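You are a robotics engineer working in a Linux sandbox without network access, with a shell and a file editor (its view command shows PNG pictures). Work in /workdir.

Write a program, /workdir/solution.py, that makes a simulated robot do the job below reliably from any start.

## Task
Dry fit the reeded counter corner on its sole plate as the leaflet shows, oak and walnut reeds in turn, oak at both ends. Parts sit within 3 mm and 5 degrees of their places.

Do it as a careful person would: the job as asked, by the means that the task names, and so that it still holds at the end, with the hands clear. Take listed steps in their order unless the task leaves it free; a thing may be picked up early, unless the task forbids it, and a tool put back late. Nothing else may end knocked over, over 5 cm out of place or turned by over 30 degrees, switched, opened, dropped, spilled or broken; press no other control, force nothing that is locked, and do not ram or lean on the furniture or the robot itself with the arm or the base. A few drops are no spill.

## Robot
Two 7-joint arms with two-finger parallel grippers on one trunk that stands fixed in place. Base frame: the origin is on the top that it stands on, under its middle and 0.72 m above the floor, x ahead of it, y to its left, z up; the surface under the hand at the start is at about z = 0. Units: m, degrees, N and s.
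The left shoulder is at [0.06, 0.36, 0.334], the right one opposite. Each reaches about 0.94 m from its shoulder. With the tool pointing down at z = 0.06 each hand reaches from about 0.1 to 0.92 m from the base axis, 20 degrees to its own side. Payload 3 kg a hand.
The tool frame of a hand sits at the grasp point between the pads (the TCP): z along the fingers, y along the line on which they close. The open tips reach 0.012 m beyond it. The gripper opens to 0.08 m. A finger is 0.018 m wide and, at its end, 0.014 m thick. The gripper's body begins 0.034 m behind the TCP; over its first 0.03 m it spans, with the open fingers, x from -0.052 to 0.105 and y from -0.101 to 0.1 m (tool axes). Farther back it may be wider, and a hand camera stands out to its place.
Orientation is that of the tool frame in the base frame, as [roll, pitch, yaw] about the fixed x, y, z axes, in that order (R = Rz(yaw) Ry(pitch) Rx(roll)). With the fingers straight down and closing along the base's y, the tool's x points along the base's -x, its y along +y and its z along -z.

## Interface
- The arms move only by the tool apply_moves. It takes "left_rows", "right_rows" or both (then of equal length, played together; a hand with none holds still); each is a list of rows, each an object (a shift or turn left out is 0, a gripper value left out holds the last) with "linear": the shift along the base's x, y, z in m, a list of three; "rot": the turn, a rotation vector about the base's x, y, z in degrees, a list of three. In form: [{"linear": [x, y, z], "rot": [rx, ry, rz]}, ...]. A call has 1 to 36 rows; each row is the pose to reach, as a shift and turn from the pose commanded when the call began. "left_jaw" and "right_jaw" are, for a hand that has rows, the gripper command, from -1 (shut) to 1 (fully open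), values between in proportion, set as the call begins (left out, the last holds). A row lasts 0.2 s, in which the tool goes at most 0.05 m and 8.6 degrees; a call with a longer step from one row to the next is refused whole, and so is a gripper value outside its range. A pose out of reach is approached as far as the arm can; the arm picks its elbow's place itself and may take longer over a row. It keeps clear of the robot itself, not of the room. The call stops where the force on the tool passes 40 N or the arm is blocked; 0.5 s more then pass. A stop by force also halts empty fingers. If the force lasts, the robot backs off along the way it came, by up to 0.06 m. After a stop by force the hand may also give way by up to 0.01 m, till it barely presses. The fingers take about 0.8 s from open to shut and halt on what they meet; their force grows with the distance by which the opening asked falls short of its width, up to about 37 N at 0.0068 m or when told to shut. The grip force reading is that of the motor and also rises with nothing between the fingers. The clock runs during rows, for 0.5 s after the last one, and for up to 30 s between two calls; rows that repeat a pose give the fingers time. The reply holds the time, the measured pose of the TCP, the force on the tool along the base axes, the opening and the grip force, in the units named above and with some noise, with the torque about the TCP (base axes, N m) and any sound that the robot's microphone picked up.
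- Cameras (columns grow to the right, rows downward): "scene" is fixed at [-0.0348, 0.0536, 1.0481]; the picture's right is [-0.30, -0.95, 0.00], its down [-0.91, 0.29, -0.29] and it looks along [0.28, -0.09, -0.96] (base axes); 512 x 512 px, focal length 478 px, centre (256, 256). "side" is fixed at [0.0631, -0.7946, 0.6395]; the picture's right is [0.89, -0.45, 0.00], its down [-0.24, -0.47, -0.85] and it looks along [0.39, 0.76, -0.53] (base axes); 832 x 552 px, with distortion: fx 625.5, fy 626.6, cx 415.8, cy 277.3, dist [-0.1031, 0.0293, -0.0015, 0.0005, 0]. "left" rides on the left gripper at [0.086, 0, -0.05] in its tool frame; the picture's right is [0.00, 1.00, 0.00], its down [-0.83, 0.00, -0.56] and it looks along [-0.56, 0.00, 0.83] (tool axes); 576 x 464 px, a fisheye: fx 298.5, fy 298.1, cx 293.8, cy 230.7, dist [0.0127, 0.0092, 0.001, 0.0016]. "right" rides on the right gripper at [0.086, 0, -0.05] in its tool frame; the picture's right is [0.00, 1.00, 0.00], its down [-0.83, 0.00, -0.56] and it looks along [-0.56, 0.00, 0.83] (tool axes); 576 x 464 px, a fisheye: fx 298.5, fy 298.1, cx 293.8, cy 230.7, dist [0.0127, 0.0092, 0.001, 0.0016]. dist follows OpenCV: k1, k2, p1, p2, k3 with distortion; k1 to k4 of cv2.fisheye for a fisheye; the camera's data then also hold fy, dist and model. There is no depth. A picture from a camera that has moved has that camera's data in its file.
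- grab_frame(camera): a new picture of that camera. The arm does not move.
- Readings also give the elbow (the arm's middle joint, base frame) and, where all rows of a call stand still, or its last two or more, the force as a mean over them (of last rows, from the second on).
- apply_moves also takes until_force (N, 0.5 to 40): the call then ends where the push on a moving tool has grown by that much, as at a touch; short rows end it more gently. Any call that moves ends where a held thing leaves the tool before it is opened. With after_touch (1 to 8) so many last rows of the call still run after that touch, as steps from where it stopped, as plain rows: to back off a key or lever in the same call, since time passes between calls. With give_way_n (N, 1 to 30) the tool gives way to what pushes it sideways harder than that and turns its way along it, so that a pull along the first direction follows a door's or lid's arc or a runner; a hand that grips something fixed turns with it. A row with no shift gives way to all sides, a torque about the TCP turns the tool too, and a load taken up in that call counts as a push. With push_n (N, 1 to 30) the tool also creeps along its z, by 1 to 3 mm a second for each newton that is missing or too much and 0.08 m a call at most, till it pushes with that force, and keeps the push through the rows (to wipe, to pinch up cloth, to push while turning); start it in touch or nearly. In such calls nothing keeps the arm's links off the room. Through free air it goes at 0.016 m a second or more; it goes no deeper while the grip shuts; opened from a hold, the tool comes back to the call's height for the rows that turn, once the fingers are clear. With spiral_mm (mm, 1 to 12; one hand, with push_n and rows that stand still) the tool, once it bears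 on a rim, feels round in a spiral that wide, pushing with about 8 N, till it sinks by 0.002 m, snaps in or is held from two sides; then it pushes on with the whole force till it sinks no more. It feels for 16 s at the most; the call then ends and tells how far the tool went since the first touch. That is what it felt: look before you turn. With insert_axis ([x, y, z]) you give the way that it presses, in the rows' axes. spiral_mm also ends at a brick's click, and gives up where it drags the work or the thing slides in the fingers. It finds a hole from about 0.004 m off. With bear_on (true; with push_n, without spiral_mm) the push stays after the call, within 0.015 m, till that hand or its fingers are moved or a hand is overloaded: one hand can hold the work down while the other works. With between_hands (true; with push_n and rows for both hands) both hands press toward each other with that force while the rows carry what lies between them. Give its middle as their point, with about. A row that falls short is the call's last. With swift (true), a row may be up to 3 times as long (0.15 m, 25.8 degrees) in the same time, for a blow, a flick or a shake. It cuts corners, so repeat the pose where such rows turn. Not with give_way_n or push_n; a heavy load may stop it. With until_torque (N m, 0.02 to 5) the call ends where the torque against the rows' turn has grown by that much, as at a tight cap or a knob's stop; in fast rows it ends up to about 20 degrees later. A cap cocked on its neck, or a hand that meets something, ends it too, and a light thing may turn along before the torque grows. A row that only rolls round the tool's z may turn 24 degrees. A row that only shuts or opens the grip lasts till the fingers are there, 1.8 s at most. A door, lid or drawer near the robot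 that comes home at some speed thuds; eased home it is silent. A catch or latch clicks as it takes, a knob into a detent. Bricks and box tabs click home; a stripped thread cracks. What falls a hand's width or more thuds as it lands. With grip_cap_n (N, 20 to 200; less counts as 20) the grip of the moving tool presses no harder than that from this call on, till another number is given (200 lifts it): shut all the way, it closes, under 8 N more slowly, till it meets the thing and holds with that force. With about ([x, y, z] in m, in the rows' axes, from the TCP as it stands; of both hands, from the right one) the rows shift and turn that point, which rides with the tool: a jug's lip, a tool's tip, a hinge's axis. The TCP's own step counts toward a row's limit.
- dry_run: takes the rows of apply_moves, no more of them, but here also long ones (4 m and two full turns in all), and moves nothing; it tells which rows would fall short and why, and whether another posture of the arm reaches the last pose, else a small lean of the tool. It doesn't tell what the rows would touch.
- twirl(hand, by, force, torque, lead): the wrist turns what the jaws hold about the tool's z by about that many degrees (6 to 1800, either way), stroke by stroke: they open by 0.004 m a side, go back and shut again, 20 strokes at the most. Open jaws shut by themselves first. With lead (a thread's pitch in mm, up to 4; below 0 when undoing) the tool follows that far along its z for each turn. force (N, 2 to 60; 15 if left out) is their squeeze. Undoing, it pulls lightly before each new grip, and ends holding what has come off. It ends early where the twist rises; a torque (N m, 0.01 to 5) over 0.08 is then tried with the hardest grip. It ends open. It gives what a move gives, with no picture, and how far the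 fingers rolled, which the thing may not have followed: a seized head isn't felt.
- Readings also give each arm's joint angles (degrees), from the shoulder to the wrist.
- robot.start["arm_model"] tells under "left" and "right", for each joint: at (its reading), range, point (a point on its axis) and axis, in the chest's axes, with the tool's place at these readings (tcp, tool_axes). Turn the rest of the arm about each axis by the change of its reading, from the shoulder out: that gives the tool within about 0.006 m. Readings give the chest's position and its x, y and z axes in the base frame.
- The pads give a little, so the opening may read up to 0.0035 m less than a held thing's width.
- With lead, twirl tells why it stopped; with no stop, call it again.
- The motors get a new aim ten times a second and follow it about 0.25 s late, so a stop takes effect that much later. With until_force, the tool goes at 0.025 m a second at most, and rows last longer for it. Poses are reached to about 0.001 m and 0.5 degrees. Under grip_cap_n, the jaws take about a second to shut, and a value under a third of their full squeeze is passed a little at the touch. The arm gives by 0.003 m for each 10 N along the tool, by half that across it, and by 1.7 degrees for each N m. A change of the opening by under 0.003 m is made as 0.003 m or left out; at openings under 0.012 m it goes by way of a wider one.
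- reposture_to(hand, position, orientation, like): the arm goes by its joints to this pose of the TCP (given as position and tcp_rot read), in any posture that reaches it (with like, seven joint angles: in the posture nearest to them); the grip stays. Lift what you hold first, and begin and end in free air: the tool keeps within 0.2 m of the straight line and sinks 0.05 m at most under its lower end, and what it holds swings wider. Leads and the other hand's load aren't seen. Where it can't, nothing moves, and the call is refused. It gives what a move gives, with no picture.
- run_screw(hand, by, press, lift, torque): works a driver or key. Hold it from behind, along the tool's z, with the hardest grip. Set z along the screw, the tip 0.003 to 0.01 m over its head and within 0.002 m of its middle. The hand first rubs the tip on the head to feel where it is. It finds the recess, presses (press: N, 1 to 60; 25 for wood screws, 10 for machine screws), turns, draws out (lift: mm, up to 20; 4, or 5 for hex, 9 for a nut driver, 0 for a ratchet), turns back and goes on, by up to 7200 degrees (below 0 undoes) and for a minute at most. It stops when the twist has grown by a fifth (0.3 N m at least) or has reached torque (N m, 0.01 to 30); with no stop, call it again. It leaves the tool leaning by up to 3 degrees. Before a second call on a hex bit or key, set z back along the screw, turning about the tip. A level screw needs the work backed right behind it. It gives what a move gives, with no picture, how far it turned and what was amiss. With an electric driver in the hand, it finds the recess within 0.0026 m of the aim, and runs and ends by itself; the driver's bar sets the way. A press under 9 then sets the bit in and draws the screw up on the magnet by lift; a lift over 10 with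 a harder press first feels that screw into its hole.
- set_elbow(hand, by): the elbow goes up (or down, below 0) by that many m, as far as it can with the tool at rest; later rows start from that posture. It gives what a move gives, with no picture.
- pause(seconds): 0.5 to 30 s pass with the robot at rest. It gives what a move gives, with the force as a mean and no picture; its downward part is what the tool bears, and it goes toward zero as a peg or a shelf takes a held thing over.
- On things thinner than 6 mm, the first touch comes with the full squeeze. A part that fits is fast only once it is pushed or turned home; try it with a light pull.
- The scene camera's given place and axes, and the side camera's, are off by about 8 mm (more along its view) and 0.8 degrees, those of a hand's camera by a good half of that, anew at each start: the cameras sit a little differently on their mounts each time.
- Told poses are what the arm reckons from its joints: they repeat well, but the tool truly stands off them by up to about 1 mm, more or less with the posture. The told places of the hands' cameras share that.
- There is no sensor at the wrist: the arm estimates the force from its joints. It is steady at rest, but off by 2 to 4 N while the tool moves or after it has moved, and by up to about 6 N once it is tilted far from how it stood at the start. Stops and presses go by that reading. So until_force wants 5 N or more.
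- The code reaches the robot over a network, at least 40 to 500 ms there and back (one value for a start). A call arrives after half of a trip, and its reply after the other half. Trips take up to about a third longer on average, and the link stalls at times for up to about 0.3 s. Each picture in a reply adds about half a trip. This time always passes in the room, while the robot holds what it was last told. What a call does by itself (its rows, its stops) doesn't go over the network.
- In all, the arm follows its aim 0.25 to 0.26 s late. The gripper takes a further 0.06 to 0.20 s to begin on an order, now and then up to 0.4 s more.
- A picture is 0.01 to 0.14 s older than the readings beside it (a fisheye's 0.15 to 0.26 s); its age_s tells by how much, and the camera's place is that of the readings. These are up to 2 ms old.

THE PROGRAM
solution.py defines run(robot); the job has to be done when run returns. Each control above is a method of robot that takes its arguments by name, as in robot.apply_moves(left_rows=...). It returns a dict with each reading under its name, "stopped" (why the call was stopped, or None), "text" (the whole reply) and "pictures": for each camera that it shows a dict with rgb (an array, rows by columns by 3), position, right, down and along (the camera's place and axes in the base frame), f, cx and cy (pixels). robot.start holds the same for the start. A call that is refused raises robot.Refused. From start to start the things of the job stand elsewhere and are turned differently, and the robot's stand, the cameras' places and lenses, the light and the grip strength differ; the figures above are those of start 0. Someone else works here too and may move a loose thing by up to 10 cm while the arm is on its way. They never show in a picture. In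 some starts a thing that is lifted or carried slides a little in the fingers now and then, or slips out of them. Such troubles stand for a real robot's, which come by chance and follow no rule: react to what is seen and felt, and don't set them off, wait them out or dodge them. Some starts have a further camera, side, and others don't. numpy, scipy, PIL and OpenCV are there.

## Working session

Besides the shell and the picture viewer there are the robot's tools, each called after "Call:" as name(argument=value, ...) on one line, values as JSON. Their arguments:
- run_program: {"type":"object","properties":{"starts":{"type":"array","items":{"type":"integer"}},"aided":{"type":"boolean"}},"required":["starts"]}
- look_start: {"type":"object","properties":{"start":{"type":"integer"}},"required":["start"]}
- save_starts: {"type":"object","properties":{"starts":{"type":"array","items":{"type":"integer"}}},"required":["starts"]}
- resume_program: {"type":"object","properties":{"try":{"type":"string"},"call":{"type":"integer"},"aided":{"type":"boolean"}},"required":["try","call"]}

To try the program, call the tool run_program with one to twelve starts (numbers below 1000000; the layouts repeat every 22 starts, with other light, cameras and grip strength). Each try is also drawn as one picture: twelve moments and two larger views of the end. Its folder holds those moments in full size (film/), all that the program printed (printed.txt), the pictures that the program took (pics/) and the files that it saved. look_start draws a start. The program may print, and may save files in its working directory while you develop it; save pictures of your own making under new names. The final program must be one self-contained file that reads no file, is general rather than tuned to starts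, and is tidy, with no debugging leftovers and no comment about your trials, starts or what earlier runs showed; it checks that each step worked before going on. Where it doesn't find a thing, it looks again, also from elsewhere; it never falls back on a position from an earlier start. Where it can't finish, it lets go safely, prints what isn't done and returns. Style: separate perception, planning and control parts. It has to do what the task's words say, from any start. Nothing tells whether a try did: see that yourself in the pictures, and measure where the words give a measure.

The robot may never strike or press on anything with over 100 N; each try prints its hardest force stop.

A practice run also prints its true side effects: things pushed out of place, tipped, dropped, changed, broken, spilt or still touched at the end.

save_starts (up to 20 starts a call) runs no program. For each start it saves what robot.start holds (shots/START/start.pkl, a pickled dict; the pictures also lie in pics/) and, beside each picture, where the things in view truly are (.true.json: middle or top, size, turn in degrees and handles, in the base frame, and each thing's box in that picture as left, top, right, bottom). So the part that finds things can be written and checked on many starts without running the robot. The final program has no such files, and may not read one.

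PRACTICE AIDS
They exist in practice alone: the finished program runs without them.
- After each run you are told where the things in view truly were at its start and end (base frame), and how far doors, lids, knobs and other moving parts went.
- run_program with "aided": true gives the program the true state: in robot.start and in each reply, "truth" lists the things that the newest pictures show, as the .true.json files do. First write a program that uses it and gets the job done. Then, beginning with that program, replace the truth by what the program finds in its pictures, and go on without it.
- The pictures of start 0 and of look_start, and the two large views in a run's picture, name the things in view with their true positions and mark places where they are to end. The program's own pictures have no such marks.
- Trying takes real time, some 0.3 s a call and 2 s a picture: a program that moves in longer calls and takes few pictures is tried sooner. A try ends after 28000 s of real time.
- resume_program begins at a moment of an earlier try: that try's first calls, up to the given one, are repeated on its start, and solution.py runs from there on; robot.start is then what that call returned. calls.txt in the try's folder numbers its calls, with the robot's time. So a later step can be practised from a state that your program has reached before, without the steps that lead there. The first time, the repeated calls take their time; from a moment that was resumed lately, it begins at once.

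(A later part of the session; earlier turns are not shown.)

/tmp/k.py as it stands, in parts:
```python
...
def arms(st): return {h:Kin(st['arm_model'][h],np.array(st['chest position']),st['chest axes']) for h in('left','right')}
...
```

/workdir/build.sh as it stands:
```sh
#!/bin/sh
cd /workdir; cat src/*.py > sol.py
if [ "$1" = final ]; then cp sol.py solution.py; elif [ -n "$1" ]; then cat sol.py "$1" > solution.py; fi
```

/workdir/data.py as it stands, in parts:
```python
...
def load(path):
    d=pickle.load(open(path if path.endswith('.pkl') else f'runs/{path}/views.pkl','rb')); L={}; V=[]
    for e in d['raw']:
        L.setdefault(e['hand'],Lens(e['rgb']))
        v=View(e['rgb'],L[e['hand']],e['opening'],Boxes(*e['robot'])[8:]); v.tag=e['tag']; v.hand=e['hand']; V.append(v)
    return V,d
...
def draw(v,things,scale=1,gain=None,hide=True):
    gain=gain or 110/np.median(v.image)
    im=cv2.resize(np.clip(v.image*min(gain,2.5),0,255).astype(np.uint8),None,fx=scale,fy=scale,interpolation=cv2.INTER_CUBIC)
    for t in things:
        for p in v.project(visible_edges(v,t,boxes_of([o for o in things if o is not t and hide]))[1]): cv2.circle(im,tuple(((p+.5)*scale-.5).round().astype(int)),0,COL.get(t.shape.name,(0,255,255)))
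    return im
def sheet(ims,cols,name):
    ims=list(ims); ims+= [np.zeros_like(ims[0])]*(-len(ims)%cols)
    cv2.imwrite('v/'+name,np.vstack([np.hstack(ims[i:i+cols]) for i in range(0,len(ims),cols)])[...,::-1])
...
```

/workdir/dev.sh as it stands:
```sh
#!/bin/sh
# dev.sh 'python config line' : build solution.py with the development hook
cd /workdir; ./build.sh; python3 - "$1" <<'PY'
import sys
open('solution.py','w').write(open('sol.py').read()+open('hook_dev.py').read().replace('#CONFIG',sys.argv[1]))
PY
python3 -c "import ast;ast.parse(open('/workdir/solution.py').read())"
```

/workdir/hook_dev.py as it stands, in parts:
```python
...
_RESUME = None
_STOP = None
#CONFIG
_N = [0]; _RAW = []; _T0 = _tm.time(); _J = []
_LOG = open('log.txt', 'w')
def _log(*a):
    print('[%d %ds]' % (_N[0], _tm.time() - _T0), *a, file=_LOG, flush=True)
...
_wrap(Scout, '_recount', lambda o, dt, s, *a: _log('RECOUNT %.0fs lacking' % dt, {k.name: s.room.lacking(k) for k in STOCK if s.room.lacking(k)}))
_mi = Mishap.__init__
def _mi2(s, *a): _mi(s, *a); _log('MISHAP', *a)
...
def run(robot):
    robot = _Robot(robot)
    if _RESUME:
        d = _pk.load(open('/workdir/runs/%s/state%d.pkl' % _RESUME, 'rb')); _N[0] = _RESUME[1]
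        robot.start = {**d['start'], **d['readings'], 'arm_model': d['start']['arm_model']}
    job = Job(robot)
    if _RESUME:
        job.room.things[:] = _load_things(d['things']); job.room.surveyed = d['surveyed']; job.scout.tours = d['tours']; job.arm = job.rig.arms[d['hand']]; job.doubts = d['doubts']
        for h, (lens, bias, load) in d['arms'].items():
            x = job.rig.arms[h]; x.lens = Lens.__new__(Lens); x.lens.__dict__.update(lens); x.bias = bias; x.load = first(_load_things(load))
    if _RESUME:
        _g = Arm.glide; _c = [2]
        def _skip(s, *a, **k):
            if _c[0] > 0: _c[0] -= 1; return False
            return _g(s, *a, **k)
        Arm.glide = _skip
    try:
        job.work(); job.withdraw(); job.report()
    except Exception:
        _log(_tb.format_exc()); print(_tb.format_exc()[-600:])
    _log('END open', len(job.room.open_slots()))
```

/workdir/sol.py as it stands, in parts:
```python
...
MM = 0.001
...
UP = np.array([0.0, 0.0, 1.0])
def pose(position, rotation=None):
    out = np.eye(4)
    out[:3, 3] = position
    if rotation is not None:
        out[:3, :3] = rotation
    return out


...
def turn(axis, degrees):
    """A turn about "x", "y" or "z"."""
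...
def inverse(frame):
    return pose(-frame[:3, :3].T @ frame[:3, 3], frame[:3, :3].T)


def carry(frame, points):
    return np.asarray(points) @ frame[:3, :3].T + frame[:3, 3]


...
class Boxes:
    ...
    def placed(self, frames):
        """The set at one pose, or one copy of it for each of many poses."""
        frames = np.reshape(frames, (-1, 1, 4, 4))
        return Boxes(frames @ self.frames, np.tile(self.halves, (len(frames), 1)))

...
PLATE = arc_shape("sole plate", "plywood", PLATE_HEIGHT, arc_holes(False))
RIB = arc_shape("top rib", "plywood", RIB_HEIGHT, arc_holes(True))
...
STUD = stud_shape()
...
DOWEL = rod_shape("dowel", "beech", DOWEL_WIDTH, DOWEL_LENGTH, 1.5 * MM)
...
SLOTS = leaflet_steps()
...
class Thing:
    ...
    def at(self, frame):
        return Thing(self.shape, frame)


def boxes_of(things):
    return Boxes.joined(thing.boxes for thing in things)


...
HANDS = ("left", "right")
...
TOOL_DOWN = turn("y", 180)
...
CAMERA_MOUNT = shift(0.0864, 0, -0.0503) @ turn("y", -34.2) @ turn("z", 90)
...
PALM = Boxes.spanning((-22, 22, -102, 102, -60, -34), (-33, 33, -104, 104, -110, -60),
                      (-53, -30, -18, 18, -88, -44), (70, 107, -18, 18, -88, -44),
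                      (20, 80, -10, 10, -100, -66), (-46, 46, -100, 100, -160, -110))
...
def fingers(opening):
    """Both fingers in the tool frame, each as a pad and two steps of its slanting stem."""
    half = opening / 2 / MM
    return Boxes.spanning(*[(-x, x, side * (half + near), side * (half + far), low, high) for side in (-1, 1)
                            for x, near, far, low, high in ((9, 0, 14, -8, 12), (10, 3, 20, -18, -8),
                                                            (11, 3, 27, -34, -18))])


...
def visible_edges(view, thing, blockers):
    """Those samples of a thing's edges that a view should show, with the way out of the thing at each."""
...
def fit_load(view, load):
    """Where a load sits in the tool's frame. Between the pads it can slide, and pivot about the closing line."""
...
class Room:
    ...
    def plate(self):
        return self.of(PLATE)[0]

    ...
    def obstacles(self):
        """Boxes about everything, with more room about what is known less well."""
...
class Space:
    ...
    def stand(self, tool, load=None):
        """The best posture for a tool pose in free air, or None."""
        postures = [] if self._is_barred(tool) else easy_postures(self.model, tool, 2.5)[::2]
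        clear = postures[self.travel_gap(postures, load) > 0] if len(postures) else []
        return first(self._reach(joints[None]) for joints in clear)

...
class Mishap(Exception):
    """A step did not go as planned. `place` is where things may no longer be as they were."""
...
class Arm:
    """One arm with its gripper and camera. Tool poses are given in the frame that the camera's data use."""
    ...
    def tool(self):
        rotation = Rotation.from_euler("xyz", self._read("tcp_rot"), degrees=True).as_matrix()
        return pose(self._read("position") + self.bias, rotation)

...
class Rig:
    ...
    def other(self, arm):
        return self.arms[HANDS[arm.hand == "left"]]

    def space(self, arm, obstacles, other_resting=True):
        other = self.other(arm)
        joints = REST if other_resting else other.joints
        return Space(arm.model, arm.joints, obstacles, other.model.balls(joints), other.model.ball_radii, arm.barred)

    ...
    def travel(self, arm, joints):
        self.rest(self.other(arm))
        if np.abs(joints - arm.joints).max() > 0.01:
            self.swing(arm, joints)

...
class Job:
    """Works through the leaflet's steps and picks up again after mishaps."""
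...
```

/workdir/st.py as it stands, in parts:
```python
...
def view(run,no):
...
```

```bash
cd /workdir; grep -v "is_gone\|_spot\| move .*None" runs/011_start3/log.txt | cut -c1-150 | head -50; grep -v "is_gone\| move .*None" runs/011_start0/log.txt | cut -c1-150 | head -60
```

```text
[53 127s] REFUSED reposture_to it found no way there; nothing moved
[64 246s] RECOUNT 95s lacking {}
[64 247s] PLAN 0s left cap [ 216.66 -162.11   11.  ] -> [ 256.37 -212.12   11.  ] cost 0.0/0.0/0.1 lean 0 open 78
[78 302s]   load v20 [-0.3   0.35  1.13  0.12 -0.03  0.06] sup 0.90 n 99
[80 309s]    move left F [-0.9  1.1 -0.8] w 58.1 z 15.7 stop: stopped in row 6 (left hand): the force on the tool changed by as much as was asked; the
[84 317s] PLAN 0s right stud [405.54 -49.05  51.  ] -> slot0 cost 0.0/0.0/0.0 lean 0 open 38
[86 320s] REFUSED reposture_to it found no way there; nothing moved
[88 322s] REFUSED reposture_to it found no way there; nothing moved
[104 365s]   load v24 [-0.45  0.56 -1.21  0.44  0.62  0.02] sup 0.82 n 145
[104 365s]   guide [ 0.41 -1.01 -0.38  0.09  0.04  0.03]
[106 371s]    move right F [0.5 0.1 2.9] w 17.5 z 86.8 stop: stopped in row 8 (right hand): the force on the tool changed by as much as was asked; the
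[110 378s]   seat v25 [-0.06 -0.61  0.25  0.34 -0.11 -0.28] sup 0.54 n 111
[110 378s] PLAN 0s right stud [ 526.49 -153.22   51.  ] -> slot1 cost 0.0/0.0/0.0 lean 0 open 38
[124 411s]   load v28 [-0.44  0.62  0.98 -0.02  1.44  0.17] sup 0.82 n 153
[124 411s]   guide [-0.21 -0.35  0.11 -0.03  0.02 -0.13]
[130 430s]   seat v29 [-0.16  0.11 -0.3   0.02 -0.19 -0.29] sup 0.73 n 113
[130 430s] PLAN 0s right stud [ 518.48 -331.18   51.  ] -> slot2 cost 1.5/0.0/1.8 lean 0 open 60
[144 466s]   load v32 [-0.62  0.49 -0.73  0.36  0.51 -0.11] sup 0.81 n 120
[144 467s]   guide [ 0.56 -0.43 -0.09  0.01  0.05 -0.  ]
[150 478s]   seat v33 [ 0.61 -0.47 -0.2  -0.11  0.35 -0.23] sup 0.72 n 121
[150 478s] PLAN 0s right stud [ 531.11 -380.24   51.  ] -> slot3 cost 0.0/0.0/0.0 lean 0 open 38
[164 506s]   load v36 [-0.19  0.54 -0.16  0.17  0.3   0.37] sup 0.81 n 154
[164 506s]   guide [ 0.   -0.25 -0.23 -0.03  0.04 -0.12]
[170 519s]   seat v37 [ 0.37 -0.49  1.24  0.27 -0.18 -0.23] sup 0.81 n 102
[170 519s] PLAN 0s right top rib [312.93 395.51   9.  ] -> slot4 cost 0.0/0.0/0.0 lean 0 open 78
[185 552s]   load v40 [ 0.08  0.69  0.44 -0.37 -0.06 -0.2 ] sup 0.87 n 342
[185 552s]   guide None
[185 552s] MISHAP the holes of the sole plate can't be made out [0.28 0.05 0.01]
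[190 562s]   load v41 [-0.02  0.    0.01 -0.06 -0.   -0.02] sup 0.86 n 342
[190 562s]   guide None
[190 562s] MISHAP the holes of the sole plate can't be made out [0.28 0.05 0.01]
[195 575s]   load v42 [ 0.08  0.01  0.    0.2  -0.    0.03] sup 0.86 n 342
[213 614s] RECOUNT 1s lacking {}
[225 641s] RECOUNT 2s lacking {}
[225 641s] PLAN 0s right top rib [304.24 312.51   9.  ] -> slot4 cost 0.0/0.0/0.0 lean 0 open 78
[239 672s]   load v54 [ 0.49  0.7   0.18 -0.21  0.03  0.08] sup 0.86 n 341
[239 672s]   guide None
[239 672s] MISHAP the holes of the sole plate can't be made out [0.28 0.05 0.01]
[244 682s]   load v55 [ 0.02  0.01 -0.01 -0.05 -0.   -0.03] sup 0.86 n 341
[244 682s]   guide None
[244 682s] MISHAP the holes of the sole plate can't be made out [0.28 0.05 0.01]
[249 694s]   load v56 [ 0.14  0.01 -0.03  0.23 -0.03  0.02] sup 0.85 n 340
[251 698s]    move right F [2.6 0.5 0.2] w 58.1 z 15.3 stop: stopped in row 6 (right hand): the force on the tool changed by as much as was asked; the
[267 730s] RECOUNT 2s lacking {}
[279 763s] RECOUNT 2s lacking {}
[279 763s] PLAN 0s right top rib [304.22 312.56   9.  ] -> slot4 cost 0.0/0.0/0.0 lean 0 open 78
[293 816s]   load v68 [ 3.61  0.69  5.9  -0.09  0.31 -1.42] sup 0.88 n 383
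[293 816s]   guide None
[293 816s] MISHAP the holes of the sole plate can't be made out [0.28 0.05 0.01]
[298 839s]   load v69 [-0.   -0.   -0.01 -0.05  0.01 -0.03] sup 0.87 n 383
[3 3s] REFUSED reposture_to it found no way there; nothing moved
[5 5s] REFUSED reposture_to it found no way there; nothing moved
[57 141s] REFUSED reposture_to it found no way there; nothing moved
[59 144s] REFUSED reposture_to it found no way there; nothing moved
[70 308s] RECOUNT 136s lacking {}
[70 310s] PLAN 2s left dowel [189.98 -24.43  14.  ] -> [500.    29.61  14.  ] cost 0.0/0.0/0.0 lean 0 open 32
[73 339s]    _spot dowel v18 [-0.43  0.3  -0.    0.   -0.   -0.18] sup 1.00 n 28
[76 345s]    _spot dowel v19 [-0.16  0.11  0.    0.   -0.   -2.98] sup 1.00 n 92
[84 367s]   load v20 [-0.04 -0.08 -0.44  0.16  1.63 -0.  ] sup 0.97 n 35
[86 372s]    move left F [1.4 0.1 1.7] w 10.9 z 27.8 stop: stopped in row 5 (left hand): the force on the tool changed by as much as was asked; the co
[90 379s]    _spot dowel v21 [ 0.58  0.09 -0.   -0.   -0.   -0.55] sup 1.00 n 31
[90 380s] PLAN 0s left stud [ 308.23 -127.09   32.41] -> slot1 cost 1.0/0.0/0.1 lean 46 open 60
[94 386s]    _spot stud v22 [-0.19  0.12  0.   -0.   -0.   -0.08] sup 0.97 n 136
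[97 392s]    _spot stud v23 [ 0.07  0.11 -0.   -0.   -0.    0.1 ] sup 0.97 n 275
[105 413s]   load v24 [ 0.13 -0.07  0.28  0.07 -0.93 -0.05] sup 0.94 n 116
[105 413s]   guide [-0.15  0.81  0.   -0.05  0.09  0.1 ]
[111 427s]   seat v25 [ 0.41  0.47  0.25  0.1  -0.51  0.35] sup 0.76 n 130
[111 427s] PLAN 0s right stud [425.13 -26.45  51.  ] -> slot0 cost 0.0/0.0/0.0 lean 0 open 38
[112 428s] REFUSED reposture_to it found no way there; nothing moved
[114 430s] REFUSED reposture_to it found no way there; nothing moved
[119 441s]    _spot stud v26 [ 0.74 -0.11  0.   -0.    0.   -1.  ] sup 0.94 n 97
[122 446s]    _spot stud v27 [ 0.14  0.14  0.   -0.    0.    0.17] sup 0.93 n 231
[130 481s]   load v28 [0.29 0.08 0.58 0.11 0.39 0.2 ] sup 0.91 n 152
[130 481s]   guide [ 0.55 -0.01  0.37 -0.07  0.04 -0.05]
[136 494s]   seat v29 [ 0.06 -0.4   0.15 -0.03  0.05 -0.77] sup 0.64 n 113
[136 494s] PLAN 0s right stud [ 509.09 -135.27   51.  ] -> slot2 cost 0.0/0.0/0.0 lean 0 open 38
[139 500s]    _spot stud v30 [ 0.12  0.15 -0.   -0.   -0.   -0.43] sup 0.89 n 97
[142 505s]    _spot stud v31 [-0.09  0.32  0.   -0.    0.    0.35] sup 0.85 n 235
[150 527s]   load v32 [-0.37  0.03 -0.06 -0.26 -0.17  0.18] sup 0.83 n 152
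[150 528s]   guide [ 0.72 -0.16 -0.13 -0.01  0.03 -0.08]
[156 540s]   seat v33 [ 0.23 -0.52  0.23 -0.02  0.32 -0.07] sup 0.84 n 109
[156 540s] PLAN 0s right stud [ 519.3  -396.07   51.  ] -> slot3 cost 0.0/0.0/0.0 lean 0 open 38
[159 548s]    _spot stud v34 [ 0.31  0.54 -0.    0.   -0.    0.13] sup 0.93 n 97
[162 553s]    _spot stud v35 [ 0.17 -0.19  0.   -0.    0.   -0.04] sup 0.91 n 230
[170 574s]   load v36 [ 0.17  0.12 -0.27 -0.21  0.63 -0.02] sup 0.87 n 151
[170 574s]   guide [ 0.57 -0.07 -0.15 -0.04  0.08 -0.16]
[176 585s]   seat v37 [ 0.34  0.11  0.23  0.09 -0.16 -0.7 ] sup 0.81 n 103
[176 585s] PLAN 0s right top rib [200.56 225.38   9.  ] -> slot4 cost 0.8/0.0/0.0 lean 0 open 78
[179 590s]    _spot top rib v38 [ 0.73 -0.28  0.    0.   -0.   -0.26] sup 1.00 n 590
[182 596s]    _spot top rib v39 [ 0.01 -0.   -0.    0.   -0.    0.  ] sup 0.98 n 1160
[190 618s]   load v40 [-0.36  0.1   0.85 -0.6   0.11  0.1 ] sup 0.88 n 439
[190 618s]   guide None
[190 618s] MISHAP the holes of the sole plate can't be made out [0.28 0.05 0.01]
[195 631s]   load v41 [-0.01 -0.    0.   -0.02  0.02  0.  ] sup 0.88 n 440
[195 631s]   guide None
[195 631s] MISHAP the holes of the sole plate can't be made out [0.28 0.05 0.01]
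[200 647s]   load v42 [0.03 0.08 0.04 0.1  0.02 0.03] sup 0.87 n 440
[206 661s]    _spot top rib v43 [ 0.07  0.29  0.   -0.    0.    0.29] sup 1.00 n 590
[218 691s] RECOUNT 3s lacking {}
[230 720s] RECOUNT 3s lacking {}
[230 720s] PLAN 0s right top rib [276.44 311.99   9.  ] -> slot4 cost 0.0/0.0/0.0 lean 0 open 78
[233 727s]    _spot top rib v52 [ 0.28  0.04 -0.    0.   -0.    0.01] sup 1.00 n 571
[236 732s]    _spot top rib v53 [ 0.01  0.14 -0.   -0.    0.   -0.04] sup 0.95 n 1110
[244 759s]   load v54 [ 0.26  0.2  -0.32 -0.09 -0.15 -0.12] sup 0.88 n 432
[244 759s]   guide None
[244 759s] MISHAP the holes of the sole plate can't be made out [0.28 0.05 0.01]
[249 773s]   load v55 [-0.04  0.    0.01  0.02  0.    0.02] sup 0.88 n 431
[249 773s]   guide None
[249 773s] MISHAP the holes of the sole plate can't be made out [0.28 0.05 0.01]
[254 798s]   load v56 [ 0.21  0.05 -0.02  0.08  0.02 -0.  ] sup 0.90 n 432
```

```bash
cd /workdir; for s in 0 1 3 14; do echo == $s; python3 - runs/011_start$s/log.txt <<'E'
import sys,re,numpy as np
name='';n=0;prev=None
for l in open(sys.argv[1]):
    if 'PLAN' in l: name=' '.join(l.split()[4:7]); first=True
    if ' load v' in l:
        v=np.array(re.search(r'v\d+ \[(.*?)\]',l).group(1).split(),float); n+=first; first=False
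        if np.abs(v[:3]).max()>2.5 or np.abs(v[3:]).max()>2.6: print(name,l.strip())
    if 'slipped' in l: print(l.strip())
print(n,'carries')
E
done; grep -v "is_gone\|_spot\|PLAN.*oak reed \[44" runs/011_start1/log.txt | cut -c1-150 | head -90
```

```text
== 0
14 carries
== 1
right oak reed [280 813s]   load v57 [-1.01  0.67  0.84  0.45  4.19 -0.1 ] sup 0.98 n 101
11 carries
== 3
right top rib [293 816s]   load v68 [ 3.61  0.69  5.9  -0.09  0.31 -1.42] sup 0.88 n 383
right top rib [411 1190s]   load v98 [-3.2  -0.01  2.77  0.05  0.03  0.87] sup 0.87 n 361
right top rib [563 1655s]   load v138 [ 2.64  0.69  1.43 -0.19 -0.1  -0.92] sup 0.85 n 349
14 carries
== 14
right top rib [205 591s]   load v42 [ 0.51  0.56  9.43 -0.2  -6.   -0.21] sup 0.89 n 434
left oak reed [259 712s]   load v53 [-1.8   0.   -0.1   0.3   4.67 -0.08] sup 0.98 n 100
[372 1030s] MISHAP the walnut reed slipped out of the left hand [ 0.38 -0.06  0.2 ]
[410 1121s] MISHAP the walnut reed slipped out of the left hand [0.45 0.19 0.12]
20 carries
[3 2s] REFUSED reposture_to it found no way there; nothing moved
[5 5s] REFUSED reposture_to it found no way there; nothing moved
[56 131s] REFUSED reposture_to it found no way there; nothing moved
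[58 133s] REFUSED reposture_to it found no way there; nothing moved
[69 285s] RECOUNT 124s lacking {}
[69 286s] PLAN 1s right stud [293.79  37.97  51.  ] -> slot1 cost 0.0/0.0/0.0 lean 0 open 38
[79 327s]    move right F [ 1.7  0.  -0.9] w 38.2 z 79.6 stop: None 
[85 344s]   load v20 [ 0.66  0.63 -0.45  0.3   0.51  0.01] sup 0.91 n 153
[85 345s]   guide [ 0.07  0.32  0.4   0.1  -0.01  0.15]
[87 351s]    move right F [1.2 0.3 3.3] w 17.7 z 87.8 stop: None 
[91 358s]   seat v21 [ 0.04  0.74  0.32 -0.22 -0.22  0.18] sup 0.85 n 115
[91 359s] PLAN 0s right stud [488.21 194.64  51.  ] -> slot0 cost 1.5/0.0/0.0 lean 0 open 60
[99 374s]    move right F [-0.3 -0.1 -1.7] w 59.7 z 80.4 stop: None 
[105 394s]   load v24 [-0.36  0.66 -0.83  0.3  -0.03 -0.17] sup 0.91 n 131
[105 395s]   guide [ 0.32 -0.14 -0.1   0.04  0.01  0.22]
[107 400s]    move right F [1.3 0.9 3.7] w 39.8 z 87.5 stop: None 
[111 406s]   seat v25 [-0.22  0.    0.48  0.14 -0.33  0.42] sup 0.69 n 125
[111 407s] PLAN 0s right stud [ 399.35 -252.38   51.  ] -> slot3 cost 0.0/0.3/0.0 lean 0 open 38
[119 422s]    move right F [-0.3  0.4  0.1] w 37.6 z 79.8 stop: None 
[125 440s]   load v28 [ 1.02  0.71 -0.91  0.41  0.28 -0.17] sup 0.83 n 153
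[125 440s]   guide [ 0.15  0.46 -0.01  0.    0.01  0.12]
[127 445s]    move right F [ 0.4 -1.4  5.4] w 17.7 z 87.7 stop: None 
[131 451s]   seat v29 [-0.43  0.19  0.93 -0.12  0.46  0.21] sup 0.84 n 109
[131 452s] PLAN 1s right stud [535.99 -62.99  20.  ] -> [400.   180.38  20.  ] cost 4.3/0.1/0.0 lean 29 open 38
[140 468s]    move right F [-1.   0.1 -0.6] w 37.6 z 19.5 stop: None 
[147 492s]   load v32 [0.01 0.69 0.05 0.04 0.54 0.03] sup 0.87 n 134
[149 498s]    move right F [1.2 1.5 2. ] w 17.7 z 19.7 stop: None 
[153 509s] PLAN 6s left stud [400.2  180.67  20.  ] -> [400.   180.38  51.  ] cost 2.4/0.0/0.0 lean 15 open 38
[155 515s] REFUSED reposture_to it found no way there; nothing moved
[157 517s] REFUSED reposture_to it found no way there; nothing moved
[159 519s] REFUSED reposture_to it found no way there; nothing moved
[169 536s]    move left F [-0.1  0.3 -0.1] w 37.9 z 19.4 stop: None 
[176 556s]   load v36 [-0.59  0.07 -0.66  0.1   0.47  0.36] sup 0.84 n 89
[178 560s]    move left F [ 3.2  1.2 -1.2] w 17.7 z 63.9 stop: stopped in row 5 (left hand): the force on the tool changed by as much as was asked; th
[182 568s] PLAN 1s right stud [399.9  179.84  51.  ] -> slot2 cost 1.5/0.0/1.8 lean 0 open 60
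[192 586s]    move right F [-0.7 -0.1 -1. ] w 59.7 z 80.3 stop: None 
[198 610s]   load v40 [-0.02  0.62  0.23  0.67  0.35 -0.02] sup 0.79 n 132
[198 610s]   guide [ 0.48 -0.07 -0.14  0.04  0.07  0.22]
[200 620s]    move right F [ 1.6  0.5 -1.7] w 39.8 z 93.6 stop: None 
[204 626s]   seat v41 [-0.04 -0.02  0.31  0.26 -0.05 -0.03] sup 0.71 n 124
[204 632s] PLAN 5s left top rib [142.11 605.74   9.  ] -> drag cost 0.0/1.8/0.0 lean 14 open 0
[206 637s] REFUSED reposture_to it found no way there; nothing moved
[217 656s]    move left F [0.4 0.5 1.7] w 0.0 z 32.3 stop: stopped in row 5 (left hand): the force on the tool changed by as much as was asked; the co
[218 658s]    move left F [ 0.5 -0.2 -0.1] w 0.0 z 32.6 stop: stopped in row 2 (left hand): the force on the tool passed its limit at 40 N (the readin
[221 663s] MISHAP the top rib is not where it was [0.2  0.63 0.01]
[233 690s] RECOUNT 4s lacking {}
[233 691s] PLAN 2s left top rib [142.36 606.41   9.  ] -> slot4 cost 4.0/0.0/1.2 lean 29 open 78
[241 707s]    move left F [ 0.5 -1.4  1.3] w 78.5 z 18.9 stop: None 
[247 729s]   load v51 [ 1.16  0.07  0.13  0.39 -0.16 -0.19] sup 0.86 n 368
[247 729s]   guide [-0.38  0.73  0.75 -0.    0.   -0.07]
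[249 740s]    move left F [0.7 1.3 0.7] w 58.3 z 112.3 stop: None 
[253 748s]   seat v52 [-0.27  0.83  0.48 -0.35  0.17 -0.04] sup 0.97 n 556
[253 749s] PLAN 1s right oak reed [371.72 343.98  58.5 ] -> slot5 cost 0.0/0.0/0.3 lean 0 open 41
[254 751s] REFUSED reposture_to it found no way there; nothing moved
[256 753s] REFUSED reposture_to it found no way there; nothing moved
[266 772s] PLAN 0s right oak reed [374.59 346.04  58.53] -> slot5 cost 0.0/0.0/0.3 lean 3 open 41
[274 791s]    move right F [0.6 1.  0. ] w 41.7 z 109.2 stop: None 
[280 813s]   load v57 [-1.01  0.67  0.84  0.45  4.19 -0.1 ] sup 0.98 n 101
[280 814s]   guide [-0.08  0.04  0.1   0.04  0.03  0.12]
[282 829s]    move right F [ 1.9  2.3 -0.9] w 21.0 z 125.7 stop: None 
[286 836s]   seat v58 [ 0.28 -0.09  4.17 -0.02  0.57  0.01] sup 0.81 n 20
[286 839s] PLAN 3s left oak reed [381.74 450.31  58.5 ] -> slot9 cost 0.0/0.8/1.3 lean 0 open 41
[288 844s] REFUSED reposture_to it found no way there; nothing moved
[297 865s] PLAN 1s left oak reed [381.55 451.73  58.5 ] -> slot9 cost 0.0/0.7/1.3 lean 0 open 41
[300 873s] PLAN 1s left oak reed [382.19 450.47  58.5 ] -> slot9 cost 0.0/0.7/1.3 lean 0 open 41
[303 880s] PLAN 1s left oak reed [381.92 450.8   58.5 ] -> slot9 cost 0.0/0.7/1.3 lean 0 open 41
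[311 896s]    move left F [ 0.2 -0.3 -1.7] w 42.3 z 109.0 stop: None 
[317 915s]   load v65 [ 0.07  0.09  1.03 -0.33  0.77  0.03] sup 0.94 n 101
[317 915s]   guide [ 0.52  1.28 -0.2   0.    0.   -0.27]
[319 928s]    move left F [ 0.2 -0.8 -1.3] w 21.1 z 125.4 stop: None 
[323 937s]   seat v66 [ 0.27  0.39  2.6  -0.55  0.26  0.  ] sup 0.73 n 17
[323 937s] PLAN 1s left oak reed [435.05 417.65  58.5 ] -> slot8 cost 1.9/0.0/1.4 lean 15 open 41
[331 955s]    move left F [ 1.2 -0.1  0.3] w 42.1 z 109.2 stop: None 
[337 979s]   load v69 [ 0.05  0.02 -0.15  0.12 -0.03  0.01] sup 0.92 n 87
[337 979s]   guide [-0.81  0.28 -0.13 -0.15  0.03  0.01]
[339 996s]    move left F [ 1.1 -0.3  0.2] w 21.1 z 126.5 stop: None 
[343 1006s]   seat v70 [-0.6   0.77  6.52 -1.1  -1.15 -0.01] sup 0.93 n 28
[355 1056s] PLAN 2s left oak reed [439.74 472.65  58.5 ] -> [400.   180.38  52.5 ] cost 0.0/0.0/0.0 lean 0 open 41
[358 1069s] PLAN 2s left oak reed [439.74 473.06  58.5 ] -> [400.   180.38  52.5 ] cost 0.0/0.0/0.0 lean 0 open 41
[364 1093s] PLAN 3s left oak reed [439.87 473.13  58.5 ] -> [400.   180.38  52.5 ] cost 0.0/0.0/0.0 lean 0 open 41
[367 1105s] PLAN 3s left oak reed [439.88 472.11  58.5 ] -> [400.   180.38  52.5 ] cost 0.0/0.0/0.0 lean 0 open 41
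[370 1116s] PLAN 3s left oak reed [439.89 473.07  58.5 ] -> [400.   180.38  52.5 ] cost 0.0/0.0/0.0 lean 0 open 41
[382 1157s] PLAN 2s left oak reed [439.97 472.67  58.5 ] -> [400.   180.38  52.5 ] cost 0.0/0.0/0.0 lean 0 open 41
[398 1204s] PLAN 2s left oak reed [439.9  472.98  58.5 ] -> [400.   180.38  52.5 ] cost 0.0/0.0/0.0 lean 0 open 41
[401 1213s] PLAN 2s left oak reed [439.81 473.13  58.5 ] -> [400.   180.38  52.5 ] cost 0.0/0.0/0.0 lean 0 open 41
[407 1230s] PLAN 2s left oak reed [439.81 472.69  58.5 ] -> [400.   180.38  52.5 ] cost 0.0/0.0/0.0 lean 0 open 41
[410 1240s] PLAN 2s left oak reed [439.9  472.68  58.5 ] -> [400.   180.38  52.5 ] cost 0.0/0.0/0.0 lean 0 open 41
[422 1283s] PLAN 2s left oak reed [439.86 473.01  58.5 ] -> [400.   180.38  52.5 ] cost 0.0/0.0/0.0 lean 0 open 41
[688 2348s] PLAN 2s left oak reed [439.98 475.    59.57] -> [400.   180.38  52.5 ] cost 0.0/0.0/0.0 lean 4 open 41
[727 2466s]    move left F [ 0.8  0.9 -0.7] w 42.1 z 109.4 stop: None 
```

```bash
cd /workdir; cat > t17.py <<'E'
from st import *
ims=[]
for run,no in (('011_start0',40),('011_start14',42),('011_start14',128),('011_start3',68)):
    v=view(run,no); L=v.load; f=fit_load(v,L); L=L.at(v.tool@f.pose)
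    ims.append(draw(v,[L]+[t for t in v.things if t.shape in (PLATE,STUD,RIB,DOWEL)]))
sheet(ims,2,'a.png')
E
python3 t17.py
```

```text
(no output)
```

View /workdir/v/a.png

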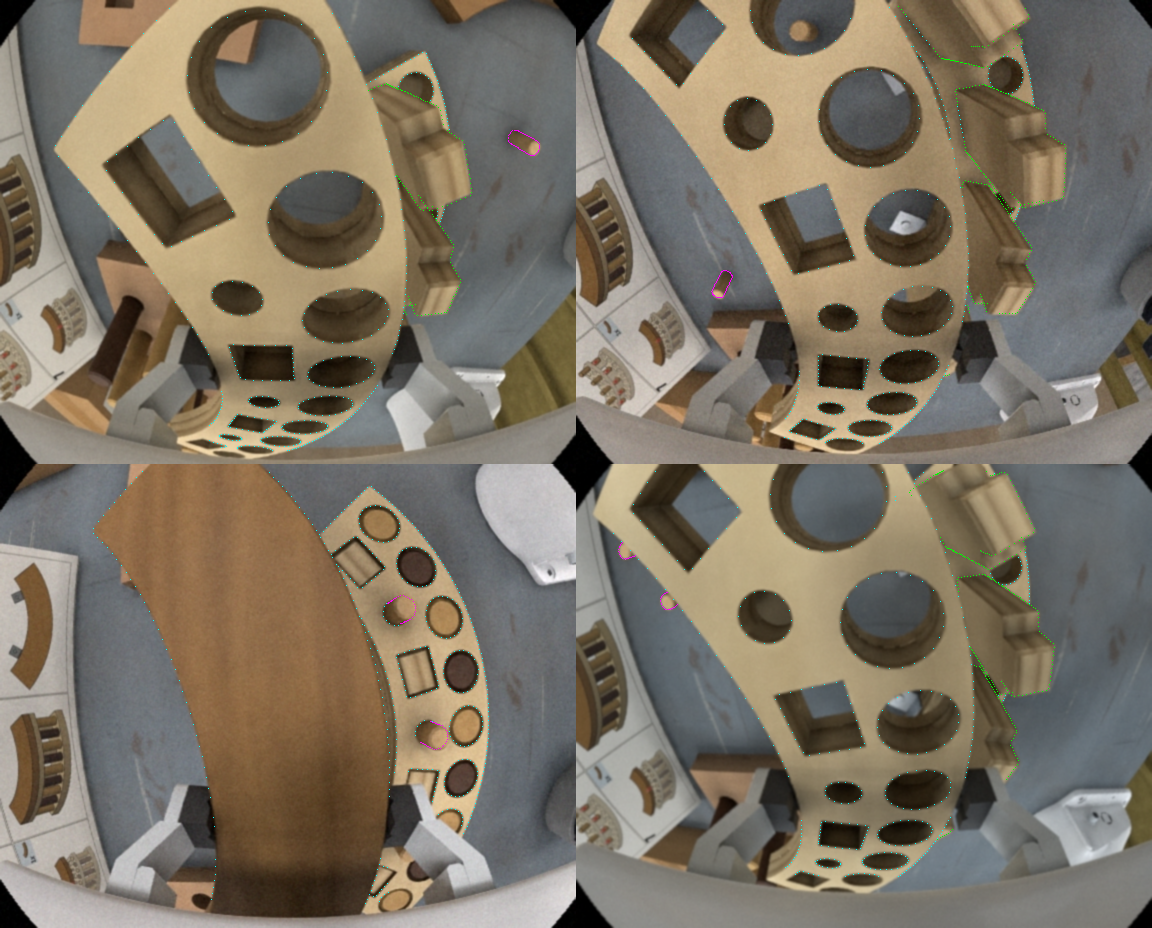

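```bash
cd /workdir; cat > t17.py <<'E'
from st import *
import copy
for run,no in (('011_start0',40),('011_start14',42),('011_start3',68),('011_start1',51)):
    v=view(run,no); L=v.load; plate=[t for t in v.things if t.shape is PLATE][0]
    goal=plate.pose@SLOTS[4].place; base=goal@inverse(L.pose)
    print(run, carry(inverse(goal),base[:3,3]), base[:3,2])
    for h in (36,100):
      for t in (-80,0,80):
        row=[]
        for r in (-160,-130,-100,-70,0,70,100,130,160):
            tool=pose(goal[:3,0]*r*MM+goal[:3,1]*t*MM+UP*h*MM)@base
            w=copy.copy(v); w.told=tool@CAMERA_MOUNT; w.tool=tool; w.robot=(fingers(.058)+PALM[:2]).placed(tool)
            row.append(len(visible_edges(w,plate,boxes_of([x for x in v.things if x is not plate]+[L.at(tool@L.pose)]))[0]))
        print('  ',h,t,row)
E
python3 t17.py
```

```text
011_start0 [0.162 0.028 0.015] [ 0.  0. -1.]
   36 -80 [190, 152, 133, 95, 35, 0, 26, 94, 154]
   36 0 [166, 128, 81, 65, 0, 17, 104, 184, 243]
   36 80 [135, 94, 101, 0, 0, 0, 81, 225, 333]
   100 -80 [180, 149, 113, 103, 20, 0, 2, 5, 31]
   100 0 [155, 116, 74, 102, 0, 0, 0, 51, 124]
   100 80 [105, 95, 42, 0, 0, 9, 34, 75, 130]
011_start14 [ 0.163 -0.014  0.015] [ 0. -0. -1.]
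   36 -80 [132, 127, 99, 67, 2, 0, 7, 59, 103]
   36 0 [164, 132, 105, 55, 0, 0, 40, 103, 177]
   36 80 [161, 158, 109, 124, 0, 0, 0, 89, 355]
   100 -80 [148, 119, 103, 66, 0, 0, 0, 0, 1]
   100 0 [160, 135, 94, 113, 0, 0, 0, 0, 37]
   100 80 [166, 150, 131, 52, 0, 0, 0, 13, 71]
011_start3 [0.164 0.    0.015] [-0.  0. -1.]
   36 -80 [153, 129, 105, 62, 9, 2, 43, 85, 145]
   36 0 [192, 146, 94, 48, 1, 7, 86, 159, 244]
   36 80 [147, 144, 107, 95, 0, 0, 16, 207, 386]
   100 -80 [161, 121, 103, 65, 3, 0, 0, 3, 49]
   100 0 [180, 154, 99, 112, 0, 0, 4, 51, 97]
   100 80 [157, 108, 118, 0, 0, 6, 1, 49, 166]
011_start1 [0.163 0.014 0.018] [-0.042  0.498 -0.866]
   36 -80 [130, 122, 91, 77, 0, 92, 195, 194, 233]
   36 0 [188, 171, 116, 87, 0, 21, 182, 344, 382]
   36 80 [208, 191, 158, 112, 0, 69, 160, 281, 379]
   100 -80 [138, 118, 100, 35, 0, 21, 131, 189, 238]
   100 0 [194, 167, 95, 99, 0, 3, 55, 289, 394]
   100 80 [209, 177, 158, 108, 0, 39, 103, 174, 296]
```

```bash
cd /workdir; python3 - <<'E'
def sub(f,a,b):
    s=open(f).read(); assert s.count(a)>=1,(f,a); open(f,'w').write(s.replace(a,b,1))
f='hook_dev.py'
sub(f,'_STOP = None\n','_STOP = None\n_PRELOAD = False\n')
sub(f,"_mi = Mishap.__init__","""_sw = Arm.swing; _SWINGS = open('swings.pkl', 'wb')
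def _sw2(arm, joints):
    e = dict(call=_N[0] + 1, hand=arm.hand, start=arm.joints, goal=joints, other=_J[0].rig.other(arm).joints, ok=False, load=bool(arm.load))
    try:
        _sw(arm, joints); e['ok'] = True
    finally:
        e['end'] = arm.joints; _pk.dump(e, _SWINGS); _SWINGS.flush()
Arm.swing = _sw2
_mi = Mishap.__init__""")
sub(f,"    job = Job(robot)\n    if _RESUME:\n","""    job = Job(robot); _J.append(job)
    if _PRELOAD:
        import glob
        for f in sorted(glob.glob('/workdir/pre/*.pkl')):
            d = _pk.load(open(f, 'rb'))
            if np.allclose(d['key'], robot.start['pictures']['scene']['position']): _log('preloaded', f); break
        else: d = None
    if _RESUME or _PRELOAD and d:
""")
sub(f,"    if _RESUME:\n        _g = Arm.glide","    if _RESUME:\n        _g = Arm.glide")
E
cat > mkpre.py <<'E'
# mkpre.py RUN... : keep the state right after the survey, for runs that skip it
import sys,glob,pickle,json,os
os.makedirs('pre',exist_ok=True)
for run in sys.argv[1:]:
    for f in sorted(glob.glob(f'runs/{run}/state*.pkl'),key=lambda f:int(f.split('state')[-1][:-4])):
        d=pickle.load(open(f,'rb'))
        if d['surveyed']:
            d['key']=json.load(open(sorted(glob.glob(f'runs/{run}/pics/*scene.json'))[0]))['position']
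            pickle.dump(d,open('pre/%s.pkl'%run.split('start')[1],'wb')); print(run,f,d['key']); break
E
ls runs/011_start14/pics | head -5; python3 mkpre.py 011_start{0,1,3,14}
cat > exp1.py <<'E'
_PRELOAD=True
def _STOP(job):
    rng=np.random.default_rng(5); rig=job.rig
    for n in range(26):
        a=rig.arms[HANDS[n//2%2]]
        for _ in range(50):
            tool=pose((rng.uniform(.2,.52),rng.uniform(-.45,.45),rng.uniform(.16,.28)))@turn('z',rng.uniform(0,360))@TOOL_DOWN
            r=rig.space(a,job.room.obstacles()).stand(tool)
            if r: break
        try: rig.travel(a,r.joints)
        except Mishap: pass
    return True
E
./dev.sh "$(cat exp1.py)"
```

```text
000_left.json
000_left.png
000_right.json
000_right.png
000_scene.json
011_start0 runs/011_start0/state70.pkl [-0.0348, 0.0536, 1.0481]
011_start1 runs/011_start1/state69.pkl [0.0613, 0.064, 1.1345]
011_start3 runs/011_start3/state64.pkl [0.008, 0.1183, 1.0641]
011_start14 runs/011_start14/state65.pkl [-0.1397, 0.1111, 1.3979]
```

View /workdir/runs/011_start14/pics/000_scene.png

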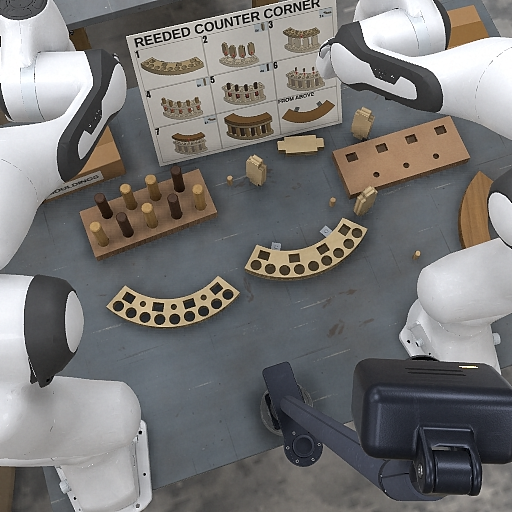

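Call:
run_program(starts=[14], aided=true)

```text
start 14: the program ran to its end; ended at 194 s after 93 calls; force stops 0; side effects: none; picture: runs/012_start14/film.png
truly, at the start (base frame, m): curved top rib middle [0.273, 0.146, 0.009], turned -102.0 degrees; curved oak cap middle [0.219, -0.52, 0.011], turned 163.0 degrees; oak reed middle [0.444, 0.246, 0.059], turned -86.0 degrees; walnut reed middle [0.448, 0.192, 0.059], turned -86.0 degrees; oak reed middle [0.451, 0.138, 0.059], turned -86.0 degrees; walnut reed middle [0.502, 0.223, 0.059], turned -86.0 degrees; oak reed middle [0.505, 0.169, 0.059], turned -86.0 degrees; walnut reed middle [0.454, 0.085, 0.059], turned -86.0 degrees; oak reed middle [0.509, 0.115, 0.059], turned -86.0 degrees; walnut reed middle [0.512, 0.061, 0.059], turned -86.0 degrees; oak reed middle [0.458, 0.031, 0.059], turned -86.0 degrees; plywood stud middle [0.486, -0.103, 0.051], turned -144.0 degrees; plywood stud middle [0.52, -0.358, 0.051], turned -137.0 degrees; plywood stud middle [0.532, -0.222, 0.009], turned -14.0 degrees; plywood stud middle [0.347, -0.296, 0.051], turned -71.0 degrees; beech dowel middle [0.499, -0.047, 0.014], turned -59.0 degrees
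truly, at the end (base frame, m): curved top rib middle [0.273, 0.146, 0.009], turned -102.0 degrees; curved oak cap middle [0.219, -0.52, 0.011], turned 163.0 degrees; oak reed middle [0.444, 0.246, 0.059], turned -86.0 degrees; walnut reed middle [0.448, 0.192, 0.059], turned -86.0 degrees; oak reed middle [0.451, 0.138, 0.059], turned -86.0 degrees; walnut reed middle [0.502, 0.223, 0.059], turned -86.0 degrees; oak reed middle [0.505, 0.169, 0.059], turned -86.0 degrees; walnut reed middle [0.454, 0.085, 0.059], turned -86.0 degrees; oak reed middle [0.509, 0.115, 0.059], turned -86.0 degrees; walnut reed middle [0.512, 0.061, 0.059], turned -86.0 degrees; oak reed middle [0.458, 0.031, 0.059], turned -86.0 degrees; plywood stud middle [0.486, -0.103, 0.051], turned -144.0 degrees; plywood stud middle [0.52, -0.358, 0.051], turned -137.0 degrees; plywood stud middle [0.532, -0.222, 0.009], turned -14.0 degrees; plywood stud middle [0.347, -0.296, 0.051], turned -71.0 degrees; beech dowel middle [0.499, -0.047, 0.014], turned -59.0 degrees
Not fitted: stud, stud, stud, stud, top rib, oak reed, oak reed, oak reed, oak reed, oak reed, walnut reed, walnut reed, walnut reed, walnut reed, dowel, dowel, dowel, cap
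```

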